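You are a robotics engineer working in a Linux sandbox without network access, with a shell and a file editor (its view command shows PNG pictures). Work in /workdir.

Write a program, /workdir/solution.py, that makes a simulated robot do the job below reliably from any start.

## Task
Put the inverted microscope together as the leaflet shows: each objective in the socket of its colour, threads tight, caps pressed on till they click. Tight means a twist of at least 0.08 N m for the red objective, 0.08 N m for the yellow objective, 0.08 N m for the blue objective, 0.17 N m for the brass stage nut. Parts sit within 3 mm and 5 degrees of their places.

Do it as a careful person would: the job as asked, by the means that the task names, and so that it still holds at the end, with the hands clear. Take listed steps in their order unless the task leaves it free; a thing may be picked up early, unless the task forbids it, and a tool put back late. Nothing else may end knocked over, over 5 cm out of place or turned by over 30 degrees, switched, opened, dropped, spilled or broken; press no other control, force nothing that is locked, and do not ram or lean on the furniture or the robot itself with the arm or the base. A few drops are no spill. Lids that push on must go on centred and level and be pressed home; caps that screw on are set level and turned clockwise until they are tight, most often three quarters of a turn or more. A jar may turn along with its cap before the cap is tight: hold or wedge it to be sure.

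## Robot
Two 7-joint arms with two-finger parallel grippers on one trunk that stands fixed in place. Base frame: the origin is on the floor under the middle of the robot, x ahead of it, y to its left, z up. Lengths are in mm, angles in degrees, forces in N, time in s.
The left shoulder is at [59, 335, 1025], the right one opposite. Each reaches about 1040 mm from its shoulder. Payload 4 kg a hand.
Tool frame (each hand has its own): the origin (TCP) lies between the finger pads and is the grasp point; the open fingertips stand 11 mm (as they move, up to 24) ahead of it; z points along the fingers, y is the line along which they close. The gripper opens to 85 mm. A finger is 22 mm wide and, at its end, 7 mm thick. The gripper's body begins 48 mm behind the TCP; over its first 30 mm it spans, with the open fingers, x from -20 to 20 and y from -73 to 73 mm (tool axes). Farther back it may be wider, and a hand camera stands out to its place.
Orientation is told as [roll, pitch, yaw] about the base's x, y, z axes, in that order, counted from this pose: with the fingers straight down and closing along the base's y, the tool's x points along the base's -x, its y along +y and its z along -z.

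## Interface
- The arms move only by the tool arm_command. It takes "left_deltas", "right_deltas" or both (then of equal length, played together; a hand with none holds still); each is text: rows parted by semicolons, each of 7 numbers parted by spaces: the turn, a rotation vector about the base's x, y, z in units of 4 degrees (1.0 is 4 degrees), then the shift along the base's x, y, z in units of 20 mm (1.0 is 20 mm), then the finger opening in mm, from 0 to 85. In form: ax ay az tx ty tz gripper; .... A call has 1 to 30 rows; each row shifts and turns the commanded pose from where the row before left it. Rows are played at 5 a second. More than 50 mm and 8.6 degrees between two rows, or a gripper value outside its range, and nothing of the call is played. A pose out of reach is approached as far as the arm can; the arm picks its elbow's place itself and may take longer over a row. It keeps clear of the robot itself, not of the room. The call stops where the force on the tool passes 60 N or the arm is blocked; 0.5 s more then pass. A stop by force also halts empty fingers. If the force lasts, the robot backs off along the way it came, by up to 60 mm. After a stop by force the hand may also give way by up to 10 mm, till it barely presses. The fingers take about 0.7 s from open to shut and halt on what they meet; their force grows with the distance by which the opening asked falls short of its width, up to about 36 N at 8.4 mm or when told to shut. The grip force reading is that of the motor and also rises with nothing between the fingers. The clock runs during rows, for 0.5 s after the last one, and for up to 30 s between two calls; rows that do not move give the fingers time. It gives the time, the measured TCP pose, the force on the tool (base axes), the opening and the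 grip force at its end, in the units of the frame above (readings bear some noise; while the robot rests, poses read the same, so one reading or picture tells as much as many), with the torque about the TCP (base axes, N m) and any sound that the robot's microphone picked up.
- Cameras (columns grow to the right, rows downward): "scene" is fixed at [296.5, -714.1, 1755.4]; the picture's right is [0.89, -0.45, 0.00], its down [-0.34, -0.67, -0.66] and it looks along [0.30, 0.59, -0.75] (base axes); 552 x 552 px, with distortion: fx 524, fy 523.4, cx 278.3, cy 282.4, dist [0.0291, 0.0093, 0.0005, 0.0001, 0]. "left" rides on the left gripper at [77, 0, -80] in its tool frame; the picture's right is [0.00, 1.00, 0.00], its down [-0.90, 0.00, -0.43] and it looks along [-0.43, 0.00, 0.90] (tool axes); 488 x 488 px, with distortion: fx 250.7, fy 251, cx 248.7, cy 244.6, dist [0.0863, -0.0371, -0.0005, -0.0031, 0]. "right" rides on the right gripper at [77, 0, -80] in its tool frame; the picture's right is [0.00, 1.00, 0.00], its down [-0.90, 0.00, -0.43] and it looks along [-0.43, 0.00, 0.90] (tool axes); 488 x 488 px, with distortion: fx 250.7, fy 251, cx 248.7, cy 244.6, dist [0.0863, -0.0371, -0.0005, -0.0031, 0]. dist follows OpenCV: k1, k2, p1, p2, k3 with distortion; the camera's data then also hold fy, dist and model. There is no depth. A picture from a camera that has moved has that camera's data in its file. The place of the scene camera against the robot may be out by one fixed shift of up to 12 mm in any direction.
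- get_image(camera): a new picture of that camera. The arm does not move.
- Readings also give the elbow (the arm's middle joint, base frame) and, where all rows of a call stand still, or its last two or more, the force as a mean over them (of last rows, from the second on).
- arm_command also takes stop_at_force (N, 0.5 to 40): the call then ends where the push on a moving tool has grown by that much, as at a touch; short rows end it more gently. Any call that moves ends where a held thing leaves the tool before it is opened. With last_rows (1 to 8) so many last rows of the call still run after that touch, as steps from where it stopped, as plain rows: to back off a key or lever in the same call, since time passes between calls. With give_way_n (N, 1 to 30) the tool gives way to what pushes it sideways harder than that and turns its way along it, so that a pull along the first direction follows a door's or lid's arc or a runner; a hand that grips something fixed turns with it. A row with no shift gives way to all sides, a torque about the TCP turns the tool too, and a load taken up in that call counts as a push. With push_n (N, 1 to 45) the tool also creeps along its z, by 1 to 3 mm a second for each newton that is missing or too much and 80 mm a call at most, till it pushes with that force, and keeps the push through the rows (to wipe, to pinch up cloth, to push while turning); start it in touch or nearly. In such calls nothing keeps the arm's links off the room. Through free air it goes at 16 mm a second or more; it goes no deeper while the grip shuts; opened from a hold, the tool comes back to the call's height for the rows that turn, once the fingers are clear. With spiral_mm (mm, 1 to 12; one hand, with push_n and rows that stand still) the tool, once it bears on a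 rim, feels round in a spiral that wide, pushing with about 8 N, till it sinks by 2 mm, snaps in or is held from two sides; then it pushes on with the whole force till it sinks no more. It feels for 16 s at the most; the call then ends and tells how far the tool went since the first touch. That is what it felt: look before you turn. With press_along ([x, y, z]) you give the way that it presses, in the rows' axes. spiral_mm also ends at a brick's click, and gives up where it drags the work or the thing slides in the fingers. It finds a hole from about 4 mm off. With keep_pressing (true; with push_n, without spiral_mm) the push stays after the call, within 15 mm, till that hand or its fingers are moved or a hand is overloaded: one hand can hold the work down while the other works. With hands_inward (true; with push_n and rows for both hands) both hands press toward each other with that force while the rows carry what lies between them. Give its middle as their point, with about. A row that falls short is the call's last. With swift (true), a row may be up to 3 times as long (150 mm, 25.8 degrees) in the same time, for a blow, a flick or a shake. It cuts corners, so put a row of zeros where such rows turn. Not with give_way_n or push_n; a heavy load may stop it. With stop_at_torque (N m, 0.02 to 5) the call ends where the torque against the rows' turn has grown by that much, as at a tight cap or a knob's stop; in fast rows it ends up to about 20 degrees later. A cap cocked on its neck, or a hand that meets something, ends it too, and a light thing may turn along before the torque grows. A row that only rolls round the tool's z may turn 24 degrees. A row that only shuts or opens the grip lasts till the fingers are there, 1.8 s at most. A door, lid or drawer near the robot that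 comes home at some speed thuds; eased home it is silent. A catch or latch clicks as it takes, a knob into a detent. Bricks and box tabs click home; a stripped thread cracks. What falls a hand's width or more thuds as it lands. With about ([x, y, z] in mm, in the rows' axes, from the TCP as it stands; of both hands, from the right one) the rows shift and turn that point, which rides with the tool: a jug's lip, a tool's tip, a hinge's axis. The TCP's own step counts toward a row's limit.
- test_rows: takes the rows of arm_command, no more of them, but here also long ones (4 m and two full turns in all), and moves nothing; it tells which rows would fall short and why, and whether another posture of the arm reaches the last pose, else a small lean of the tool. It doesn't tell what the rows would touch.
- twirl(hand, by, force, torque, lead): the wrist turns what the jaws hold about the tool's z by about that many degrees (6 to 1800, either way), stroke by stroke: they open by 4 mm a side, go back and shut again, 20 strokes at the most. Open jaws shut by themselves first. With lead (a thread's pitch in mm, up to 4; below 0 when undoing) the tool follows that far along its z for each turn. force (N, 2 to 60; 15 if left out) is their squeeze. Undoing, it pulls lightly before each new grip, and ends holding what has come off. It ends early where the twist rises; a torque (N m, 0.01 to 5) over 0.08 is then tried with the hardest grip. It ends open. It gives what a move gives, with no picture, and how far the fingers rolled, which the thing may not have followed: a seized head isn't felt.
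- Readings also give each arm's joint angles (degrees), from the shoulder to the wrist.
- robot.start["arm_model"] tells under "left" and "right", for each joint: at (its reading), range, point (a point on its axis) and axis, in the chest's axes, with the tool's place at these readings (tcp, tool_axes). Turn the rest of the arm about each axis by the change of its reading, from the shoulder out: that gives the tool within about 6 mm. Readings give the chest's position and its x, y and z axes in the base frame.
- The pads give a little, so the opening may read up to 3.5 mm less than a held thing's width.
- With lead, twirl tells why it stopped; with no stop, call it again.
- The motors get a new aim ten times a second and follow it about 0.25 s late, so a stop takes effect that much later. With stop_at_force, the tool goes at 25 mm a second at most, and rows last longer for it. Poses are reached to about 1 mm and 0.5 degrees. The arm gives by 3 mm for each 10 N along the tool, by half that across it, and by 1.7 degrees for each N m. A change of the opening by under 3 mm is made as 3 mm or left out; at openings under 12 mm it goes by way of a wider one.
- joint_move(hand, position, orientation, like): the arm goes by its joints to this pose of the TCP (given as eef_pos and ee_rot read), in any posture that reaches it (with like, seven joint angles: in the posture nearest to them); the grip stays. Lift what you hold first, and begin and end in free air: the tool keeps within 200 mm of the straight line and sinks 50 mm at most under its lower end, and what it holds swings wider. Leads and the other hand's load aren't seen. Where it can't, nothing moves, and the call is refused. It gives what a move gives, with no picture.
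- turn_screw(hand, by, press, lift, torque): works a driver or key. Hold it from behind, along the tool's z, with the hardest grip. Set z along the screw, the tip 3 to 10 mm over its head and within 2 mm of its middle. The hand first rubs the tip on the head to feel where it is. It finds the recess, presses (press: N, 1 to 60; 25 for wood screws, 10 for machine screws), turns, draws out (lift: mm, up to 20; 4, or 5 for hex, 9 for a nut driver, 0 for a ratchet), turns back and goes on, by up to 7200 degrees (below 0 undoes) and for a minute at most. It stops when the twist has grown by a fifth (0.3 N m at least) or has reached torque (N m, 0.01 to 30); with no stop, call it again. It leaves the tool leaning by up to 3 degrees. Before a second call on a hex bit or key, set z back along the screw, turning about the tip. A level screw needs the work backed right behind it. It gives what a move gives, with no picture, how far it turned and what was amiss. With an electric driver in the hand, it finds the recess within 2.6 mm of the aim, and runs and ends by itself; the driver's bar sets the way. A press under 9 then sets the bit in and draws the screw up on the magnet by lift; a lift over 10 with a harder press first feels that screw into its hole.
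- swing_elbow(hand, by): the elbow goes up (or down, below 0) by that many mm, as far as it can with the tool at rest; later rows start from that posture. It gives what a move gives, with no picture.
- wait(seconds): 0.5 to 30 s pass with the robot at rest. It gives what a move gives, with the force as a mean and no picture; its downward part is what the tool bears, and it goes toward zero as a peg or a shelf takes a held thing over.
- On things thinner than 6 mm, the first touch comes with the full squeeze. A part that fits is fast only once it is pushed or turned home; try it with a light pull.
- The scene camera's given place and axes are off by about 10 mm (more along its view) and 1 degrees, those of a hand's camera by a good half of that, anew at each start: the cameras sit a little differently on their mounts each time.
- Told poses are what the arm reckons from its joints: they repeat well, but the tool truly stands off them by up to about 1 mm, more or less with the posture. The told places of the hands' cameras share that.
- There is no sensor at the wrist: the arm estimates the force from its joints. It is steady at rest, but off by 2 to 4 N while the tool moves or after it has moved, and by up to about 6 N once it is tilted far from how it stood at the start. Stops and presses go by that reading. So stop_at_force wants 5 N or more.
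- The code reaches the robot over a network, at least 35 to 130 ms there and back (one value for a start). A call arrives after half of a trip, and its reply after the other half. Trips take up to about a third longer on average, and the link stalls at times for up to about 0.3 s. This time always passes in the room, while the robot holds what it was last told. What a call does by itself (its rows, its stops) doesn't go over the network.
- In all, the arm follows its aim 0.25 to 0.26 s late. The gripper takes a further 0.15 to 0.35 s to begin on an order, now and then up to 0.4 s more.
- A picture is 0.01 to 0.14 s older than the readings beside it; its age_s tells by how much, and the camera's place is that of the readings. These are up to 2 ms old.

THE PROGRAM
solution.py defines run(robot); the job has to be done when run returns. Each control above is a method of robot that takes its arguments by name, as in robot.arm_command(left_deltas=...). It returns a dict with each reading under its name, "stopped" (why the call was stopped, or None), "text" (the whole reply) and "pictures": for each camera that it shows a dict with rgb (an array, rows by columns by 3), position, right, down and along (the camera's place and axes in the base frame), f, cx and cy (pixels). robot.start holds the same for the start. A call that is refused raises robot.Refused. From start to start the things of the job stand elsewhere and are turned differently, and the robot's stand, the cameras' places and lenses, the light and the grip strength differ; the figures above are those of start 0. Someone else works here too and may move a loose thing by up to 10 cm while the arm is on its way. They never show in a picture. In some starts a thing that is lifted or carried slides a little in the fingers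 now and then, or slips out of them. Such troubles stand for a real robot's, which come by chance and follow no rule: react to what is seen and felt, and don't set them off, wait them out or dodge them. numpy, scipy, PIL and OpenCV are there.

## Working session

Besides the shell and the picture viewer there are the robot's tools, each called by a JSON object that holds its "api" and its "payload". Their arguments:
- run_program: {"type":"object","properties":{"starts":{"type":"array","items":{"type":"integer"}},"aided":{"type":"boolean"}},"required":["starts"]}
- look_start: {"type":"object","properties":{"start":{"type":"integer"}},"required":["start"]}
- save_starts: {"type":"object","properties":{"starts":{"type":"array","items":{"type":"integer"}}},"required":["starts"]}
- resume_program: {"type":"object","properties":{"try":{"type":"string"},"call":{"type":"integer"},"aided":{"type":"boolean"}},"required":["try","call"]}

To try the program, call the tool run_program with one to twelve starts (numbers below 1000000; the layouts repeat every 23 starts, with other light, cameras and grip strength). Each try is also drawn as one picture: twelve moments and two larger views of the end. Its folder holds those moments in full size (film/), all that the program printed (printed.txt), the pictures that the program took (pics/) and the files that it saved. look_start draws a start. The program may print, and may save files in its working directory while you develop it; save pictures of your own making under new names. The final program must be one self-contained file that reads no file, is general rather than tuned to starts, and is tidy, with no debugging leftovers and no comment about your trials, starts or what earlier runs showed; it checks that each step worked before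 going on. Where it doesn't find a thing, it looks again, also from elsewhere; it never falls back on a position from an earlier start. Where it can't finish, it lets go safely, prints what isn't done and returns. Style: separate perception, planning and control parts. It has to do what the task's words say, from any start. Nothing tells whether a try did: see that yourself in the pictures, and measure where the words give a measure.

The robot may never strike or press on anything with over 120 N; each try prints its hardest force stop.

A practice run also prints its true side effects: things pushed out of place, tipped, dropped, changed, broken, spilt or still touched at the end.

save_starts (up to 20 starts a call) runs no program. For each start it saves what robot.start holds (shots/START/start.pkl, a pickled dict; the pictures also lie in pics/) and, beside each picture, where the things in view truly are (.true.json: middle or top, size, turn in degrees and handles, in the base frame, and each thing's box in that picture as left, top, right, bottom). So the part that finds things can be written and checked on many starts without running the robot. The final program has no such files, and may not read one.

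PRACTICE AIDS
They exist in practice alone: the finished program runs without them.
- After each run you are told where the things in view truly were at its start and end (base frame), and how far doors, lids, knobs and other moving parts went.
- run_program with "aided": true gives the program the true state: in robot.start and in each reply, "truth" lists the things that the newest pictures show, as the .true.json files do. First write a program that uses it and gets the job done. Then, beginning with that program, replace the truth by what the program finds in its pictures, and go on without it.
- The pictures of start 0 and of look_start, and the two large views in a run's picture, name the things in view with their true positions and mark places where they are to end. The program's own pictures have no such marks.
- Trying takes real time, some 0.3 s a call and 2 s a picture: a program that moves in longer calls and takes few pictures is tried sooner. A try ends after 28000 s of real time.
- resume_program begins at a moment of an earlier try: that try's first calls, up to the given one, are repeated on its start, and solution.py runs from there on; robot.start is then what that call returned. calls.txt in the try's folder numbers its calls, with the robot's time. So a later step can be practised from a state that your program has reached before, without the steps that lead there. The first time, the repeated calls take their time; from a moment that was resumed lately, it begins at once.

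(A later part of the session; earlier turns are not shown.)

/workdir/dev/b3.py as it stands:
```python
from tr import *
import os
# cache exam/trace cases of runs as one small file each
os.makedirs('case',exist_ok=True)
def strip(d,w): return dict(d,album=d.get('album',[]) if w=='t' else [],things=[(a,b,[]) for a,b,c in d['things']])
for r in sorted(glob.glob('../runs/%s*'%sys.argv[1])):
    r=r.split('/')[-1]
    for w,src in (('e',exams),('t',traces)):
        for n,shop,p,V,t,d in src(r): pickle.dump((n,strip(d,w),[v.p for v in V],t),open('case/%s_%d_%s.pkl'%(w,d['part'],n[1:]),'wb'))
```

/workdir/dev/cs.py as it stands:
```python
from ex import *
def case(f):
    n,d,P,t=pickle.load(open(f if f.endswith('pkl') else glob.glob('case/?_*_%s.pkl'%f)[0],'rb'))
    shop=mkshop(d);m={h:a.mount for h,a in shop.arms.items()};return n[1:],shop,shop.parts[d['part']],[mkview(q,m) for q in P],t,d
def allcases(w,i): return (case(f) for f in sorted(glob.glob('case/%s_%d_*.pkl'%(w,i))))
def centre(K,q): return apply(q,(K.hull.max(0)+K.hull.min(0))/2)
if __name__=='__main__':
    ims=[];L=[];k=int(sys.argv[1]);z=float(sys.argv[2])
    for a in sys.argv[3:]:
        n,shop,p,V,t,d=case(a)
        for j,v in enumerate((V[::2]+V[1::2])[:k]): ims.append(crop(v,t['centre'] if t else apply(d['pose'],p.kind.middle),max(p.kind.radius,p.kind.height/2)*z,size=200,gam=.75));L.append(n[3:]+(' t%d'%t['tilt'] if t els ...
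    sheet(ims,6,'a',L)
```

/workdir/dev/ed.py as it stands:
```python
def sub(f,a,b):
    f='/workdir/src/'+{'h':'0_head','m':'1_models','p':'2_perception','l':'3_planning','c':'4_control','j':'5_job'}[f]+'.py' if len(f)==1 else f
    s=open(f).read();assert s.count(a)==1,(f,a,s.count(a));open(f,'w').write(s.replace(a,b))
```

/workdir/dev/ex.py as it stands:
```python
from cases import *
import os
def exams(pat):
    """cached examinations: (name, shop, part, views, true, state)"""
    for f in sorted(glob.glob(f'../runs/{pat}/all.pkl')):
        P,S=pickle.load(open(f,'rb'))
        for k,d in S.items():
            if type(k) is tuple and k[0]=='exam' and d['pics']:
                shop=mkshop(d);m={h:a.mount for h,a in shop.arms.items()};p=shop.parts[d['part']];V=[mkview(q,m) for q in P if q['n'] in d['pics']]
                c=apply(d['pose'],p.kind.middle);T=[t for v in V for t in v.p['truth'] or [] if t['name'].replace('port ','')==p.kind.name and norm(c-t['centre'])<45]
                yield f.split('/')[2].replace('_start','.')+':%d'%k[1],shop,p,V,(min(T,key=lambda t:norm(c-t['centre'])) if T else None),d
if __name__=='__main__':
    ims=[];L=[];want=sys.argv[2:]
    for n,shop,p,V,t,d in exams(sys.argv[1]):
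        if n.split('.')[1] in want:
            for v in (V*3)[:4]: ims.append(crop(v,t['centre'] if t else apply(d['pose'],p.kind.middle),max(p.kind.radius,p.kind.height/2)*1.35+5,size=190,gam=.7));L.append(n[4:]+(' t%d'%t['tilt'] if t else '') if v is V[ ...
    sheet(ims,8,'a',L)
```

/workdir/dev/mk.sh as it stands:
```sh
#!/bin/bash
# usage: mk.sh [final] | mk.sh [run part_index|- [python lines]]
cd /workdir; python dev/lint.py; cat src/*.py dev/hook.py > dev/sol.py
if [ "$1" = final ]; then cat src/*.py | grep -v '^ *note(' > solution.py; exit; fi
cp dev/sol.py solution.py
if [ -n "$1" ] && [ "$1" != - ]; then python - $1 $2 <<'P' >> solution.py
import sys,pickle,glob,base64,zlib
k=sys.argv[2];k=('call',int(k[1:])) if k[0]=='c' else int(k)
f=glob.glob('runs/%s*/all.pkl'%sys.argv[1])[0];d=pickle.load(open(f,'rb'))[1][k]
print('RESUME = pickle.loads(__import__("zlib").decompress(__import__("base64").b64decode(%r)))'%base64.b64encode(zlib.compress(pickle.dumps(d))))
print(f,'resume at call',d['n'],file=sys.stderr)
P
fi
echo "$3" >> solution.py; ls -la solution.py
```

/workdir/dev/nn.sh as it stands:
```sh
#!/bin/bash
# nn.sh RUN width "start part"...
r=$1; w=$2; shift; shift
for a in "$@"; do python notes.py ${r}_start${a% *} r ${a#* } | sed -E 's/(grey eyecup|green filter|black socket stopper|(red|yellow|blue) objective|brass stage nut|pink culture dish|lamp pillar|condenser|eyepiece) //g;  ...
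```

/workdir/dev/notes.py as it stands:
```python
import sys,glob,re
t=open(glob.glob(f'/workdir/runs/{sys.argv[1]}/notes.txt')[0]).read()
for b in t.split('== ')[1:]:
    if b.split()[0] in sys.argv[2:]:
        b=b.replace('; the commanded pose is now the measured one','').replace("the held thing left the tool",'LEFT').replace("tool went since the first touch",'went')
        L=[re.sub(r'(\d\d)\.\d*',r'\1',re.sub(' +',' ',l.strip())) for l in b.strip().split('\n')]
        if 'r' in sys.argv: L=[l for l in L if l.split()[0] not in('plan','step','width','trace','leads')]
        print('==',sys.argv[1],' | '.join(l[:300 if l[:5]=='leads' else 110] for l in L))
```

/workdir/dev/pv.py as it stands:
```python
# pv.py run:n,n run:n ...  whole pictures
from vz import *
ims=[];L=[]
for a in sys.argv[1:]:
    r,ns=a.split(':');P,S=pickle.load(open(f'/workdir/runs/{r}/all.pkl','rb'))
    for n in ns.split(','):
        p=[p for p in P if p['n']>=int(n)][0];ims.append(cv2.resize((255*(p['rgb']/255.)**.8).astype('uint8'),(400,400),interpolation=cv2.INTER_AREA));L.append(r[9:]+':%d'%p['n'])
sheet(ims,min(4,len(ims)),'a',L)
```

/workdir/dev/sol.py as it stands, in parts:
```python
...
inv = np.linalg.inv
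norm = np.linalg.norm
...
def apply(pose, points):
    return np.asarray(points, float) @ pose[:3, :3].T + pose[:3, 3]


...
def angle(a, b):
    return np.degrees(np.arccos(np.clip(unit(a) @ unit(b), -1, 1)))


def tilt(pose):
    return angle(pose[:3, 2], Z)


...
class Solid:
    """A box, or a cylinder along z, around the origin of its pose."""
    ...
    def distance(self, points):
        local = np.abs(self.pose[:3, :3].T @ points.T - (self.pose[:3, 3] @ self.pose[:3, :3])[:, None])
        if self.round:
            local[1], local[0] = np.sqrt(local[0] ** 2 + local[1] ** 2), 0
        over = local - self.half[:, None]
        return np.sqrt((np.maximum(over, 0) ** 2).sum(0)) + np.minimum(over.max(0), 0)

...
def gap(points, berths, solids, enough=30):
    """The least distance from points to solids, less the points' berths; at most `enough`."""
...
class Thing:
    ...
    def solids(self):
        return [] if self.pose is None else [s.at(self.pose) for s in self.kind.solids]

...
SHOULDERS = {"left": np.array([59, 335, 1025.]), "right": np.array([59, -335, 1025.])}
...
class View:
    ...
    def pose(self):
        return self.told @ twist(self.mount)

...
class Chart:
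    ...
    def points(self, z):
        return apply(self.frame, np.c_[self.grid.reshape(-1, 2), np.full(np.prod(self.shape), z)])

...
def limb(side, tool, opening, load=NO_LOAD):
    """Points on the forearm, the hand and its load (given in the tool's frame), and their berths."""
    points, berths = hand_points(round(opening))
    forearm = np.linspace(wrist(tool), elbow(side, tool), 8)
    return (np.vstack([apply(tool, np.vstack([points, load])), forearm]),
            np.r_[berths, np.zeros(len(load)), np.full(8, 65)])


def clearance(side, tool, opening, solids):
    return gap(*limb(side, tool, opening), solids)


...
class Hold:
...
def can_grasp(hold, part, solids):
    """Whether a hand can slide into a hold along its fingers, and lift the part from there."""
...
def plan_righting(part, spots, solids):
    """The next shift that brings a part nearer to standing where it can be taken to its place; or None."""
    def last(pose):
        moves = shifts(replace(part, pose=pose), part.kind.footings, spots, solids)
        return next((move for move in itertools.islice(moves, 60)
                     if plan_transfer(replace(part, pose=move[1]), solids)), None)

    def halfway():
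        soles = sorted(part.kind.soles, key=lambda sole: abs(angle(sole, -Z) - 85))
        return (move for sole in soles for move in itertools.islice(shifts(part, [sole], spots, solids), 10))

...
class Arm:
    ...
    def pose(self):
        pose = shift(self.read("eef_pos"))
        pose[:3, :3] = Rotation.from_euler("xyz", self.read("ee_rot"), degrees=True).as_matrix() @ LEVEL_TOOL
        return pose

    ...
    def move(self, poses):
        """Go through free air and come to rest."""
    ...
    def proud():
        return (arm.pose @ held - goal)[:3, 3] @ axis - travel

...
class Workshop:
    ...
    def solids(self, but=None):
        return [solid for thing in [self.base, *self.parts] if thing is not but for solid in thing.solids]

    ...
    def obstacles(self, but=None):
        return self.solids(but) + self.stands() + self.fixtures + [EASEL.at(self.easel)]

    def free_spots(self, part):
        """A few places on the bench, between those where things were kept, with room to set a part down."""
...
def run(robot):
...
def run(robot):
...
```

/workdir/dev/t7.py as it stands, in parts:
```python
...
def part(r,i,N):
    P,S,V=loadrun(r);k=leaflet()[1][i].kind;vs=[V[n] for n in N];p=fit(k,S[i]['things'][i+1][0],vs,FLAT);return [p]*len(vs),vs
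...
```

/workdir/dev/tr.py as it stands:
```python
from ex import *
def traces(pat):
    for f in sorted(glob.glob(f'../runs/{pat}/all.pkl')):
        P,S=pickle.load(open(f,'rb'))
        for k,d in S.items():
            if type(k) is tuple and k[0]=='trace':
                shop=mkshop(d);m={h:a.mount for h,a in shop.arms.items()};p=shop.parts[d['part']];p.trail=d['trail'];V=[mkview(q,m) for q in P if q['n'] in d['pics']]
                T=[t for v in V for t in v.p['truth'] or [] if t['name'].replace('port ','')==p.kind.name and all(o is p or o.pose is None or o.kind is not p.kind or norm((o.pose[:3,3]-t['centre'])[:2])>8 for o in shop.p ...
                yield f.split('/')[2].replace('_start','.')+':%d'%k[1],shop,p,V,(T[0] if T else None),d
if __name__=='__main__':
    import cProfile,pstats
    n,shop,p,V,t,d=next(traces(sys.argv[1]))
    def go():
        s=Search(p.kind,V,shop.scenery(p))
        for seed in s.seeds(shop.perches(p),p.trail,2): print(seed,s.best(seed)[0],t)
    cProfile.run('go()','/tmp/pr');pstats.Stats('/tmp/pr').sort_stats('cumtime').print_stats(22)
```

```bash
cd /workdir/dev; ./nn.sh 029 1500 "5 15" "6 15" "7 15" "8 15" "10 15"; tail -qn1 ../runs/029*/notes.txt; ls ../runs/029_start9; dmesg 2>/dev/null | tail -3; cat /sys/fs/cgroup/memory.events 2>/dev/null; free -m
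```

```text
== 029_start5 15 call 62 t 139 | close look 0.9 [784 -3.3 904] [-1.4 2.6] | ! 72 {'heard': 'thud'} | drop at 12 of 20 [724 90 1224] | back out dropped on purpose | ex 5 0.5 [813 94 980] 106 T 106 err [-0.7 1.4 0.6] #138 | in all 0.6 | righting right 22 13 -1.0 -60 [749 -255 915] 90 | put down [0.4 -1.0 1.5] | ex 5 0.8 [751 -256 915] 90 T 90 err [0.3 -0.5 -0.1] #158 | close look 0.7 [750 -254 917] [-0.2 2.0] | in hand 0.5 0.9 [-4.0 0. 5.0] [0. -1.2 0.] | insert 43 [1.2 -0.1] | ! 175 {'the left went': [2.8, -1.0, -2.5]} | after spiral 41 [3.5 2.4] | insert 41 [0.6 0.1] | ! 182 {'the left went': [3.7, -3.6, -4.2]} | after spiral 36 [4.1 2.2] | insert 37 [1.5 1.6] | ! 189 {'the left went': [4.2, 0.6, -80]} | after spiral -39 [19 2.0] | back out it met nothing where its seat should be | put down [-0.4 -0.3 33] | ! 196 {'the left went': [0.1, 0.1, -34], 'stopped in row 2 (left hand)': 'it sank and bears again, or is held  | ex 5 0.8 [745 -258 915] 90 T 90 err [0.2 -1.1 -0.1] #261 | in all 0.9 | close look 0.7 [744 -256 917] [-0.2 2.0] | in hand 0.3 0.8 [-2.5 0. -1.8] [0. -1.3 0.] | insert 50 [1. -0.3] | insert 50 [1.6 -0.1] | insert 50 [0.5 1.4] | insert 50 [-0.0 0.7] | insert 50 [-0.9 -0.8] | insert 50 [-0.3 -1.1] | insert 50 [1.1 -1.2] | insert 50 [3.2 -0.0] | insert 50 [3.3 1.0] | insert 51 [0.4 2.6] | insert 50 [0.2 1.5] | insert 50 [-1.6 1.3] | insert 50 [-2.3 -0.1] | insert 50 [-1.9 -1.5] | insert 50 [-0.3 -1.4] | insert 51 [0.8 -2.4] | insert 50 [1.5 -1.2] | insert 50 [4.2 -
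== 029_start6 15 call 62 t 142 | close look 0.9 [753 -22 904] [-0.1 0.5] | ! 72 {'heard': 'thud'} | drop at 9 of 22 [694 30 1225] | back out dropped on purpose | ex 5 0.6 [713 39 911] 56 T 57 err [-0.5 0.6 -1.1] #138 | in all 0.7 | righting left 30 22 -15 -34 [491 489 912] 55 | put down [0.0 0.4 -0.2] | ex 5 0.7 [380 479 948] 98 T 99 err [-0.8 -0.2 0.1] #158 | righting left 22 38 -54 30 [511 726 915] 90 | sidestep [11 -11 2.] | put down [1.0 1.5 -0.0] | ex 5 0.7 [513 729 915] 90 T 90 err [-0.2 -0.1 -0.1] #180 | close look 0.7 [513 729 917] [0.2 0.] | in hand 0.9 0.9 [-0.0 0. 1.9] [-0. 0.0 0.] | insert 49 [0.6 -0.5] | insert 49 [0.8 -0.0] | insert 49 [0.9 0.8] | insert 0.5 [-0.7 0.8] | inspect 0.8 [0.6 0.4 0.0] | TRUTH [77 0.1 154] tilt 0 yaw -84 err [-0.6 0.6 -1.] | END t 582 real 1484 cpu 524 MB 442 calls 212 pics 75
== 029_start7 15 call 62 t 140 | close look 0.9 [774 -34 903] [0.4 0.1] | drop at 6 of 8 [731 -39 1132] | back out dropped on purpose | found 0.8 [772 -35 904] | ex 5 0.5 [774 -34 906] 1.4 T 1 err [-1.1 -0.6 0.1] #104 | in all 0.5 | close look 0.9 [775 -33 906] [1.0 0.5] | in hand 0.5 1.0 [1.5 0. 1.9] [-0. 1.3 -0.] | insert 0.1 [0.8 -0.6] | inspect 0.8 [0.2 0.0 0.] | TRUTH [76 -0.8 154] tilt 1 yaw -86 err [0.2 0.8 -1.] | END t 281 real 336 cpu 73 MB 367 calls 120 pics 49
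== 029_start8 15 call 62 t 142 | close look 0.9 [821 -126 904] [-0.4 -1.3] | drop at 6 of 22 [744 -92 1221] | back out dropped on purpose | gone [624 -143 900] | ex 5 0.6 [782 -95 923] 69 T 69 err [-1.1 -0.4 0.6] #139 | in all 0.7 | ex 5 0.5 [621 -152 900] 0.0 T 0 err [-0.7 0.5 0.] #150 | in all 0.4 | ex 5 0.4 [621 -152 900] 0.0 T 0 err [-0.4 0.8 -0.] #161 | in all 0.4 | ex 5 0.4 [621 -152 900] 0.0 T 0 err [-0.5 0.9 -0.] #172 | in all 0.4 | righting right 40 18 1.5 0.2 [684 -296 909] 54 | sidestep [8. 0. 2.] | put down [0.5 -0.2 0.1] | ex 5 0.7 [684 -297 909] 54 T 54 err [-1. 0. 0.9] #191 | close look 1.0 [684 -297 909] [-0.1 -0.2] | in hand 0.3 0.8 [-5.2 0. -2.0] [-0. -0.9 -0.] | insert 49 [0.5 -0.0] | insert 49 [1.7 0.0] | insert 49 [0.5 1.5] | insert 49 [-0.0 -0.1] | insert 49 [-1.1 -0.6] | insert 49 [-0.5 -1.5] | insert 49 [1.2 -1.9] | insert 49 [2.5 0.3] | insert 49 [2.3 1.2] | insert 49 [1.5 1.8] | insert 49 [0.1 1.7] | insert 0.8 [-1.2 0.7] | inspect 0.9 [0.8 0.2 0.0] | TRUTH [77 0.6 154] tilt 0 yaw -89 err [-0.6 -0.2 -1.] | END t 640 real 1405 cpu 443 MB 442 calls 247 pics 85
== 029_start10 15 call 62 t 144 | close look 1.0 [792 60 904] [-0.4 -1.0] | drop at 1 of 8 [749 58 1091] | back out dropped on purpose | put down [-0.9 -1.1 53] | ! 77 {'the left went': [4.0, -0.5, 0.6]} | ex 5 0.3 [410 149 912] 55 T 87 err [-286 202 -54] #141 | in all 0.3 | ex 5 0.5 [785 50 970] 86 T 87 err [-0.4 -0.5 0.1] #152 | in all 0.5 | ex 5 0.1 [636 92 912] 55 T 87 err [7.4 134 -54] #163 | in all 0.1 | ex 5 0.2 [343 -103 913] 54 T 87 err [-268 -236 -52] #174 | in all 0.2 | righting right 22 13 33 -60 [478 -234 915] 90 | sidestep [-0. -16 2.] | put down [-0.2 1.3 0.8] | ex 5 0.8 [478 -234 915] 90 T 90 err [0.8 0.2 -0.1] #196 | righting right 32 14 0.0 0.0 [563 -324 915] 90 | put down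 [-0.6 -0.2 -0.] | ex 5 0.8 [563 -326 915] 90 T 90 err [0.6 -0.2 -0.1] #214 | close look 0.7 [562 -325 914] [-0.8 0.2] | in hand 0.7 0.9 [-1.4 0. -4.3] [-0. -1.4 -0.] | insert 51 [-0.0 -0.0] | insert 51 [1.7 0.4] | insert 51 [1.4 1.0] | insert 51 [-0.9 0.8] | insert 51 [0.1 -0.2] | insert 51 [0. -2.3] | insert 50 [1.5 -1.0] | insert 51 [3.9 0.0] | insert 51 [2.9 0.7] | insert 51 [2.3 1.6] | insert 51 [1.1 1.4] | insert 51 [-0.5 1.5] | insert 51 [-2.1 -0.3] | insert 50 [-0.6 -1.3] | insert 51 [-0.2 -2.6] | insert 51 [1.2 -2.2] | insert 51 [2.9 -0.8] | insert 51 [4.1 0.1] | insert 29 [-2.4 -0.1] | ! 293 {'the left went': [2.5, 0.8, -26], 'stopped in row 2 (left hand)': 'it sank and bears again, or is held  | after spiral 2.7 [-2.2 -0.2] | inspect 0.9 [-0.6 0.2 -0.0] | TRUTH [76 0.5 154] tilt 
   END t 804.40 real 1628 cpu 530 MB 458 calls 296 pics 90
   END t 836.50 real 1663 cpu 569 MB 500 calls 340 pics 103
   END t 582.50 real 1484 cpu 524 MB 442 calls 212 pics 75
   END t 281.10 real 336 cpu 73 MB 367 calls 120 pics 49
   END t 640.20 real 1405 cpu 443 MB 442 calls 247 pics 85
   END t 762.10 real 3869 cpu 2769 MB 516 calls 267 pics 115
all.pkl
log.txt
notes.txt
pics
printed.txt
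solution.py
               total        used        free      shared  buff/cache   available
Mem:            3984         384        3039          13         838        3599
Swap:              0           0           0
```

```bash
cd /workdir/dev && ./nn.sh 029 1500 "9 15"; cat ../runs/029_start9/printed.txt | tail -5 | cut -c1-300; tail -3 ../runs/029_start9/log.txt | cut -c1-200; python b3.py 029; ls case | grep 29.9
```

```text
== 029_start9 15 call 62 t 140 | close look 0.9 [876 -77 904] [0.2 -0.3] | drop at 18 of 24 [787 67 1220] | back out dropped on purpose | ex 5 0.5 [871 -15 924] 89 T 90 err [-0.9 -0.3 -0.4] #137 | in all 0.7 | righting right 30 20 35 -20 [683 -316 912] 55 | put down [0.4 0.0 -2.7] | ! 147 {'heard': 'thud'} | ex 5 0.2 [443 -332 1079] 180 T 90 err [-36 -700 917] #156 | gone [623 -314 900] | found 1.0 [620 -324 900] | ex 5 0.7 [620 -324 900] 0.0 T 0 err [0.2 0.5 0.5] #220 | in all 0.7 | ex 5 0.2 [269 -302 924] 90 T 90 err [-154 -551 856] #231 | in all 0.2 | ex 5 0.3 [446 -7.6 1079] 180 T 90 err [-64 -268 917] #242 | in all 0.2 | ex 5 0.3 [432 -337 912] 55 T 90 err [-81 -548 845] #254 | in all 0.2 | ex 5 0.3 [467 -207 909] 54 T 90 err [-77 -426 843] #266 | in all 0.3 | righting right 40 7.8 0.2 0.8 [676 -343 912] 55 | END t 762 real 3869 cpu 2769 MB 516 calls 267 pics 115
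drops [15]
lamp pillar: dropped on purpose
lamp pillar: it did not stay where it was set down
TIME LIMIT
264 picture right
265 762.1 r 10  [453.0,-313.8,1147.2] [-15.3,-12.5,55.7] F [1.5,-2.4,-0.8] T [0.31,0.31,0.13] w 85.1 0.2 q [22,-4,19,95,1,69,-129] 
266 picture right
e_15_29.9:137.pkl
e_15_29.9:156.pkl
e_15_29.9:231.pkl
e_15_29.9:242.pkl
e_15_29.9:254.pkl
e_15_29.9:266.pkl
e_17_24.23:2919.pkl
e_17_29.9:220.pkl
t_15_29.9:126.pkl
t_15_29.9:220.pkl
t_17_29.9:209.pkl
```

```bash
cd /workdir/dev && cat > /tmp/e1.py <<'E'
from ed import sub
sub('m','angle(foot, other) > 8 for','angle(foot, other) > 12 for')
sub('j','''        for spot in spots:
            stretch = min(abs(norm(spot - shoulder) - 540) for shoulder in SHOULDERS.values())
            rated.append((stretch / 8 + norm(spot - part.pose[:3, 3]) / 15 - gap(spot[None], size, solids, 45), spot))
''','''        borders = ConvexHull(np.array(homes)[:, :2]).equations
        for spot in spots:
            stretch = min(abs(norm(spot - shoulder) - 540) for shoulder in SHOULDERS.values())
            room = min(gap(spot[None], size, solids, 45), 35 - size - (borders @ [*spot[:2], 1]).max())
            rated.append((stretch / 8 + norm(spot - part.pose[:3, 3]) / 15 - room, spot))
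''')
E
PYTHONPATH=. python /tmp/e1.py; ./mk.sh; cat > r6.py <<'E'
from cs import *
import cProfile,pstats
def go(a):
    n,shop,p,V,t,d=case(a);p.pose=d['pose'];S=shop.obstacles(p)
    t0=time.time();mv=plan_righting(p,shop.free_spots(p),S);print(n,mv and (mv[0].side,mv[0].grip.width,mv[1][:3,3].round(),round(tilt(mv[1])),round(mv[0].cost)),'%ds'%(time.time()-t0),flush=True)
if sys.argv[1]=='p':
    cProfile.run('go(sys.argv[2])','/tmp/pr%d'%os.getpid());pstats.Stats('/tmp/pr%d'%os.getpid()).strip_dirs().sort_stats('cumtime').print_stats(18)
else:
    for a in sys.argv[1:]: go(a)
E
(timeout 500 python r6.py p 29.9:137 > /tmp/a1 & timeout 500 python r6.py p 29.10:152 > /tmp/a2; wait); cat /tmp/a1 /tmp/a2 | grep -v '^$' | cut -c1-110
```

```text
-rw-r--r-- 1 agent agent 112516 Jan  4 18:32 solution.py
29.9:137 ('right', np.float64(30.0), array([ 465., -250.,  910.]), 54, 22) 31s
Mon Jan  4 18:33:06 2027    /tmp/pr571
         15930286 function calls (15930040 primitive calls) in 31.530 seconds
   Ordered by: cumulative time
   List reduced from 405 to 18 due to restriction <18>
   ncalls  tottime  percall  cumtime  percall filename:lineno(function)
        1    0.000    0.000   31.540   31.540 {built-in method builtins.exec}
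        1    0.001    0.001   31.540   31.540 <string>:1(<module>)
        1    0.000    0.000   31.540   31.540 r6.py:3(go)
        1    0.000    0.000   31.312   31.312 sol.py:1356(plan_righting)
      7/6    0.000    0.000   31.310    5.218 {built-in method builtins.next}
       22    0.161    0.007   30.560    1.389 sol.py:1337(shifts)
        2    0.000    0.000   24.777   12.388 sol.py:1358(last)
        2    0.001    0.001   24.774   12.387 sol.py:1360(<genexpr>)
     9526    0.106    0.000   24.014    0.003 sol.py:1328(can_grasp)
        1    0.000    0.000   22.404   22.404 sol.py:1367(<genexpr>)
     6084    4.759    0.001   21.697    0.004 sol.py:131(gap)
     4910    0.020    0.000   20.661    0.004 sol.py:1105(clearance)
    12201    0.015    0.000   20.039    0.002 {built-in method builtins.all}
     6147    0.034    0.000   16.898    0.003 sol.py:1333(<genexpr>)
   920556    3.407    0.000   15.558    0.000 _linalg.py:2623(norm)
  1002320   11.784    0.000   11.784    0.000 {method 'reduce' of 'numpy.ufunc' objects}
        4    0.001    0.000    6.535    1.634 sol.py:1365(<genexpr>)
       11    0.080    0.007    3.754    0.341 sol.py:1310(pinches)
29.10:152 ('right', np.float64(22.0), array([ 508., -218.,  915.]), 90, 14) 48s
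Mon Jan  4 18:33:24 2027    /tmp/pr570
         24447353 function calls (24446562 primitive calls) in 48.869 seconds
   Ordered by: cumulative time
   List reduced from 406 to 18 due to restriction <18>
   ncalls  tottime  percall  cumtime  percall filename:lineno(function)
        1    0.000    0.000   48.885   48.885 {built-in method builtins.exec}
        1    0.001    0.001   48.885   48.885 <string>:1(<module>)
        1    0.000    0.000   48.885   48.885 r6.py:3(go)
        1    0.000    0.000   48.650   48.650 sol.py:1356(plan_righting)
      7/6    0.000    0.000   48.648    8.108 {built-in method builtins.next}
       22    0.257    0.012   47.270    2.149 sol.py:1337(shifts)
    12214    0.153    0.000   39.073    0.003 sol.py:1328(can_grasp)
        2    0.000    0.000   38.264   19.132 sol.py:1358(last)
        2    0.001    0.001   38.261   19.131 sol.py:1360(<genexpr>)
        1    0.000    0.000   36.077   36.077 sol.py:1367(<genexpr>)
     9970    7.741    0.001   35.943    0.004 sol.py:131(gap)
     8206    0.032    0.000   34.239    0.004 sol.py:1105(clearance)
    16210    0.022    0.000   32.501    0.002 {built-in method builtins.all}
     9960    0.060    0.000   27.633    0.003 sol.py:1333(<genexpr>)
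  1499020    5.557    0.000   25.645    0.000 _linalg.py:2623(norm)
  1611576   19.482    0.000   19.482    0.000 {method 'reduce' of 'numpy.ufunc' objects}
        4    0.001    0.000   10.386    2.597 sol.py:1365(<genexpr>)
    24483    0.093    0.000    4.811    0.000 sol.py:1081(reachable)
```

```bash
cd /workdir/dev && cat > /tmp/e1.py <<'E'
from ed import sub
sub('h','''    least, berths = enough, np.broadcast_to(berths, len(points))
    for solid in solids:
        near = norm(points - solid.pose[:3, 3], axis=1) - berths < norm(solid.half) + least
        if near.any():
            least = min(least, (solid.distance(points[near]) - berths[near]).min())
    return least
''','''    least, berths = enough, np.broadcast_to(berths, len(points))
    balls = np.reshape([solid.ball for solid in solids], (-1, 4))
    bounds = cdist(balls[:, :3], points) - berths
    for i in np.flatnonzero(bounds.min(1) < balls[:, 3] + least):
        near = bounds[i] < balls[i, 3] + least
        least = (solids[i].distance(points[near]) - berths[near]).min(initial=least)
    return least
''')
sub('h','''    def at(self, pose):
        return Solid(pose''','''    @cached_property
    def ball(self):
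        """The middle and the radius of a ball around it."""
        return [*self.pose[:3, 3].tolist(), norm(self.half)]

    def at(self, pose):
        return Solid(pose''')
sub('h','from scipy.spatial.transform','from scipy.spatial.distance import cdist\nfrom scipy.spatial.transform')
sub('h','import itertools\n','import itertools\nimport time\n')
sub('c','proud() < entry - 5','proud() < entry - 10')
sub('l','''    return last(part.pose) or next((move for move in halfway() if last(move[1])), None) or next(halfway(), None)''',
'''    deadline = time.process_time() + PATIENCE
    in_time = itertools.takewhile(lambda _: time.process_time() < deadline, halfway())
    return last(part.pose) or next((move for move in in_time if last(move[1])), None) or next(halfway(), None)''')
sub('l','''HOVER = 8 ''','''PATIENCE = 90          # seconds spent on looking two shifts ahead
HOVER = 8 ''')
sub('l','''            if key not in known and can_grasp(hold, replace(part, pose=goal), solids) and (
                    goal is part.home or gap(apply(goal, kind.hull), 0, solids) > 5):
''','''            if key not in known and can_grasp(hold, replace(part, pose=goal), solids) and (
                    goal is part.home or gap(apply(goal, kind.hull), 0, solids, 6) > 5):
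''')
sub('l','''def clearance(side, tool, opening, solids):
    return gap(*limb(side, tool, opening), solids)''','''def clearance(side, tool, opening, solids, enough=30):
    return gap(*limb(side, tool, opening), solids, enough)''')
sub('l','hold.grip.loose, part.solids + solids) > 1.5','hold.grip.loose, part.solids + solids, 3) > 1.5')
sub('l','hold.grip.width, solids) > 2)','hold.grip.width, solids, 3) > 2)')
E
PYTHONPATH=. python /tmp/e1.py; ./mk.sh; (timeout 550 python r6.py 29.9:137 29.9:266 29.6:138 29.6:158 28.2:1601 > /tmp/a1 & timeout 500 python r6.py p 29.10:152 > /tmp/a2; wait); cat /tmp/a1 /tmp/a2 | grep -v '^$' | cut -c1-110
```

```text
attribute process_time 1376
attribute process_time 1377
attribute process_time 1374
attribute process_time 1375
-rw-r--r-- 1 agent agent 113050 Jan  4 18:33 solution.py
29.9:137 ('right', np.float64(30.0), array([ 465., -250.,  910.]), 54, 22) 12s
29.9:266 ('right', np.float64(40.0), array([ 518., -404.,  910.]), 54, 5) 96s
29.6:138 None 4s
29.6:158 ('left', np.float64(22.0), array([512., 727., 915.]), 90, 39) 7s
28.2:1601 ('left', np.float64(40.0), array([454., 701., 915.]), 90, 10) 1s
29.10:152 ('right', np.float64(22.0), array([ 508., -218.,  915.]), 90, 14) 22s
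Mon Jan  4 18:34:11 2027    /tmp/pr610
         11872411 function calls (11872381 primitive calls) in 22.044 seconds
   Ordered by: cumulative time
   List reduced from 425 to 18 due to restriction <18>
   ncalls  tottime  percall  cumtime  percall filename:lineno(function)
        1    0.000    0.000   22.056   22.056 {built-in method builtins.exec}
        1    0.000    0.000   22.056   22.056 <string>:1(<module>)
        1    0.000    0.000   22.055   22.055 r6.py:3(go)
        1    0.000    0.000   21.913   21.913 sol.py:1365(plan_righting)
      7/6    0.000    0.000   21.910    3.652 {built-in method builtins.next}
       22    0.222    0.010   21.372    0.971 sol.py:1346(shifts)
        2    0.000    0.000   16.572    8.286 sol.py:1367(last)
        2    0.001    0.001   16.572    8.286 sol.py:1369(<genexpr>)
    12214    0.140    0.000   15.661    0.001 sol.py:1337(can_grasp)
        1    0.000    0.000   14.430   14.430 sol.py:1378(<genexpr>)
    16210    0.021    0.000   13.519    0.001 {built-in method builtins.all}
     8206    0.475    0.000   10.215    0.001 sol.py:1114(clearance)
     9970    2.713    0.000    9.111    0.001 sol.py:138(gap)
     9960    0.055    0.000    8.669    0.001 sol.py:1342(<genexpr>)
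        4    0.001    0.000    5.338    1.335 sol.py:1374(<genexpr>)
    24483    0.087    0.000    4.796    0.000 sol.py:1090(reachable)
    36251    0.023    0.000    4.757    0.000 sol.py:1341(<genexpr>)
    17662    0.148    0.000    4.526    0.000 sol.py:1082(wrist_angles)
```

```bash
cd /workdir/dev && grep -n "attribute" lint.py | cut -c1-220; python - <<'E'
from cs import *
for a in ('29.9:137','29.6:158','28.2:1601','29.10:152'):
    n,shop,p,V,t,d=case(a);p.pose=d['pose'];B=inv(shop.base.pose)
    print(n,[apply(B,s)[:2].round().tolist() for s in shop.free_spots(p)],'homes xmin',min(apply(B,o.home[:3,3])[0] for o in shop.parts).round())
E
python pv.py 029_start9:156,220 2>&1 | tail -1
```

```text
15:        if isinstance(n,ast.Attribute) and n.attr not in D|K: print('attribute',n.attr,n.lineno)
29.9:137 [[-134.0, -164.0], [13.0, -255.0], [-136.0, -416.0], [-107.0, -311.0], [-44.0, 348.0]] homes xmin -155.0
29.6:158 [[-70.0, 360.0], [-74.0, 443.0], [-18.0, 320.0], [40.0, 371.0], [-13.0, 436.0]] homes xmin -149.0
28.2:1601 [[-71.0, -302.0], [-106.0, -247.0], [-79.0, -176.0], [-44.0, 400.0], [-118.0, -357.0]] homes xmin -150.0
29.10:152 [[-63.0, -402.0], [-148.0, -275.0], [-101.0, -127.0], [34.0, -260.0], [-38.0, -292.0]] homes xmin -162.0
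```

View /workdir/runs/029_start6/film.png

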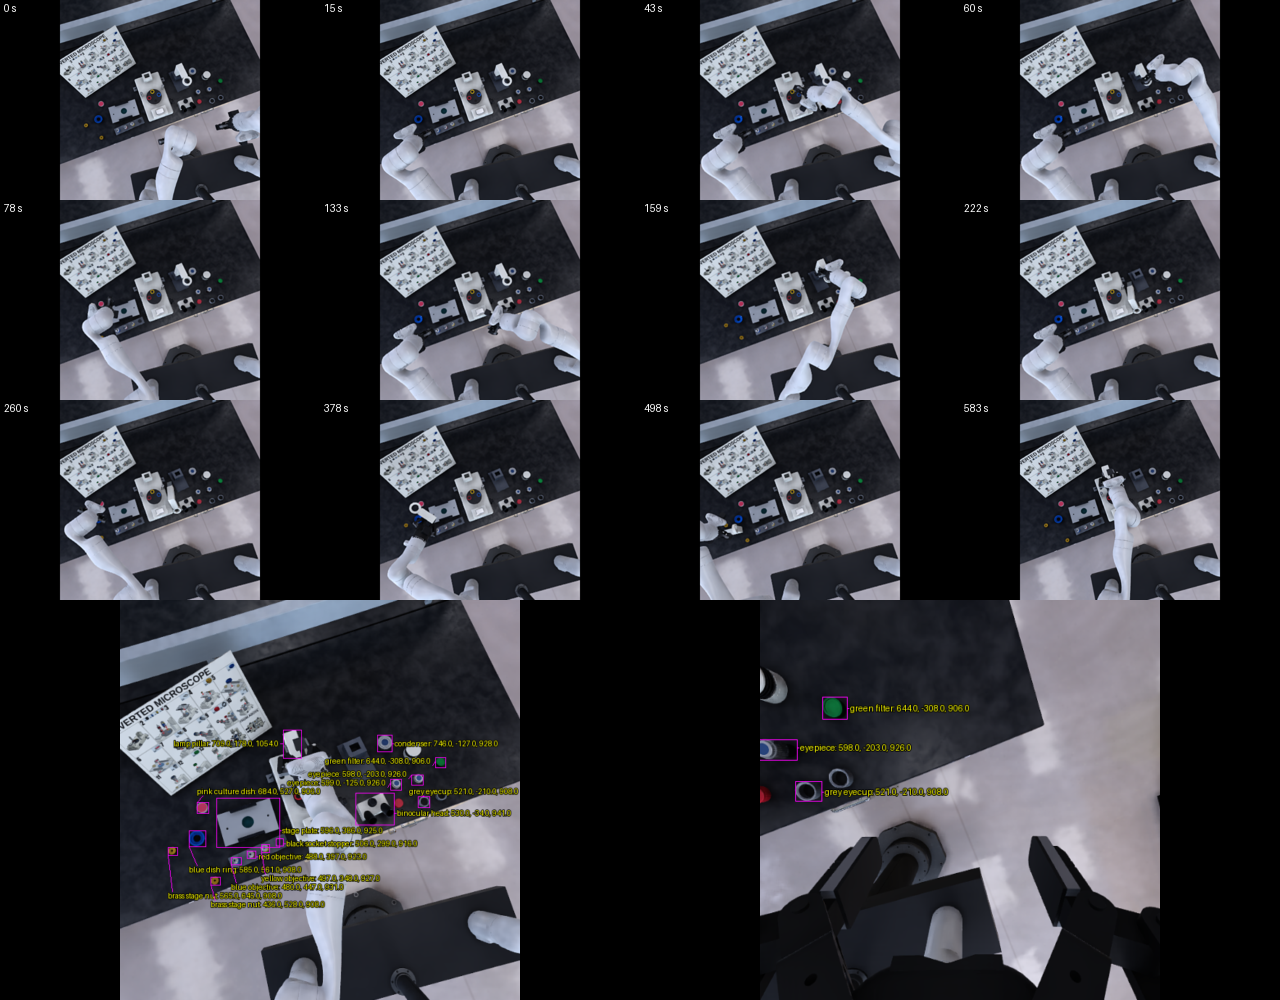

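```bash
cd /workdir/dev && cat > /tmp/e1.py <<'E'
from ed import sub
sub('j','35 - size - (borders @ [*spot[:2], 1]).max())','2 * (20 - size - (borders @ [*spot[:2], 1]).max()))')
sub('/workdir/dev/lint.py',"n.attr not in D|K:","n.attr not in D|K|{'process_time','takewhile'}:")
E
PYTHONPATH=. python /tmp/e1.py; ./mk.sh - - "$(cat wild.py)
SEED=1;POOL=[0,1,2,4,6,8,10,13,14,16,17,18];LIMIT=3900"
```

```text
-rw-r--r-- 1 agent agent 114430 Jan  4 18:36 solution.py
```

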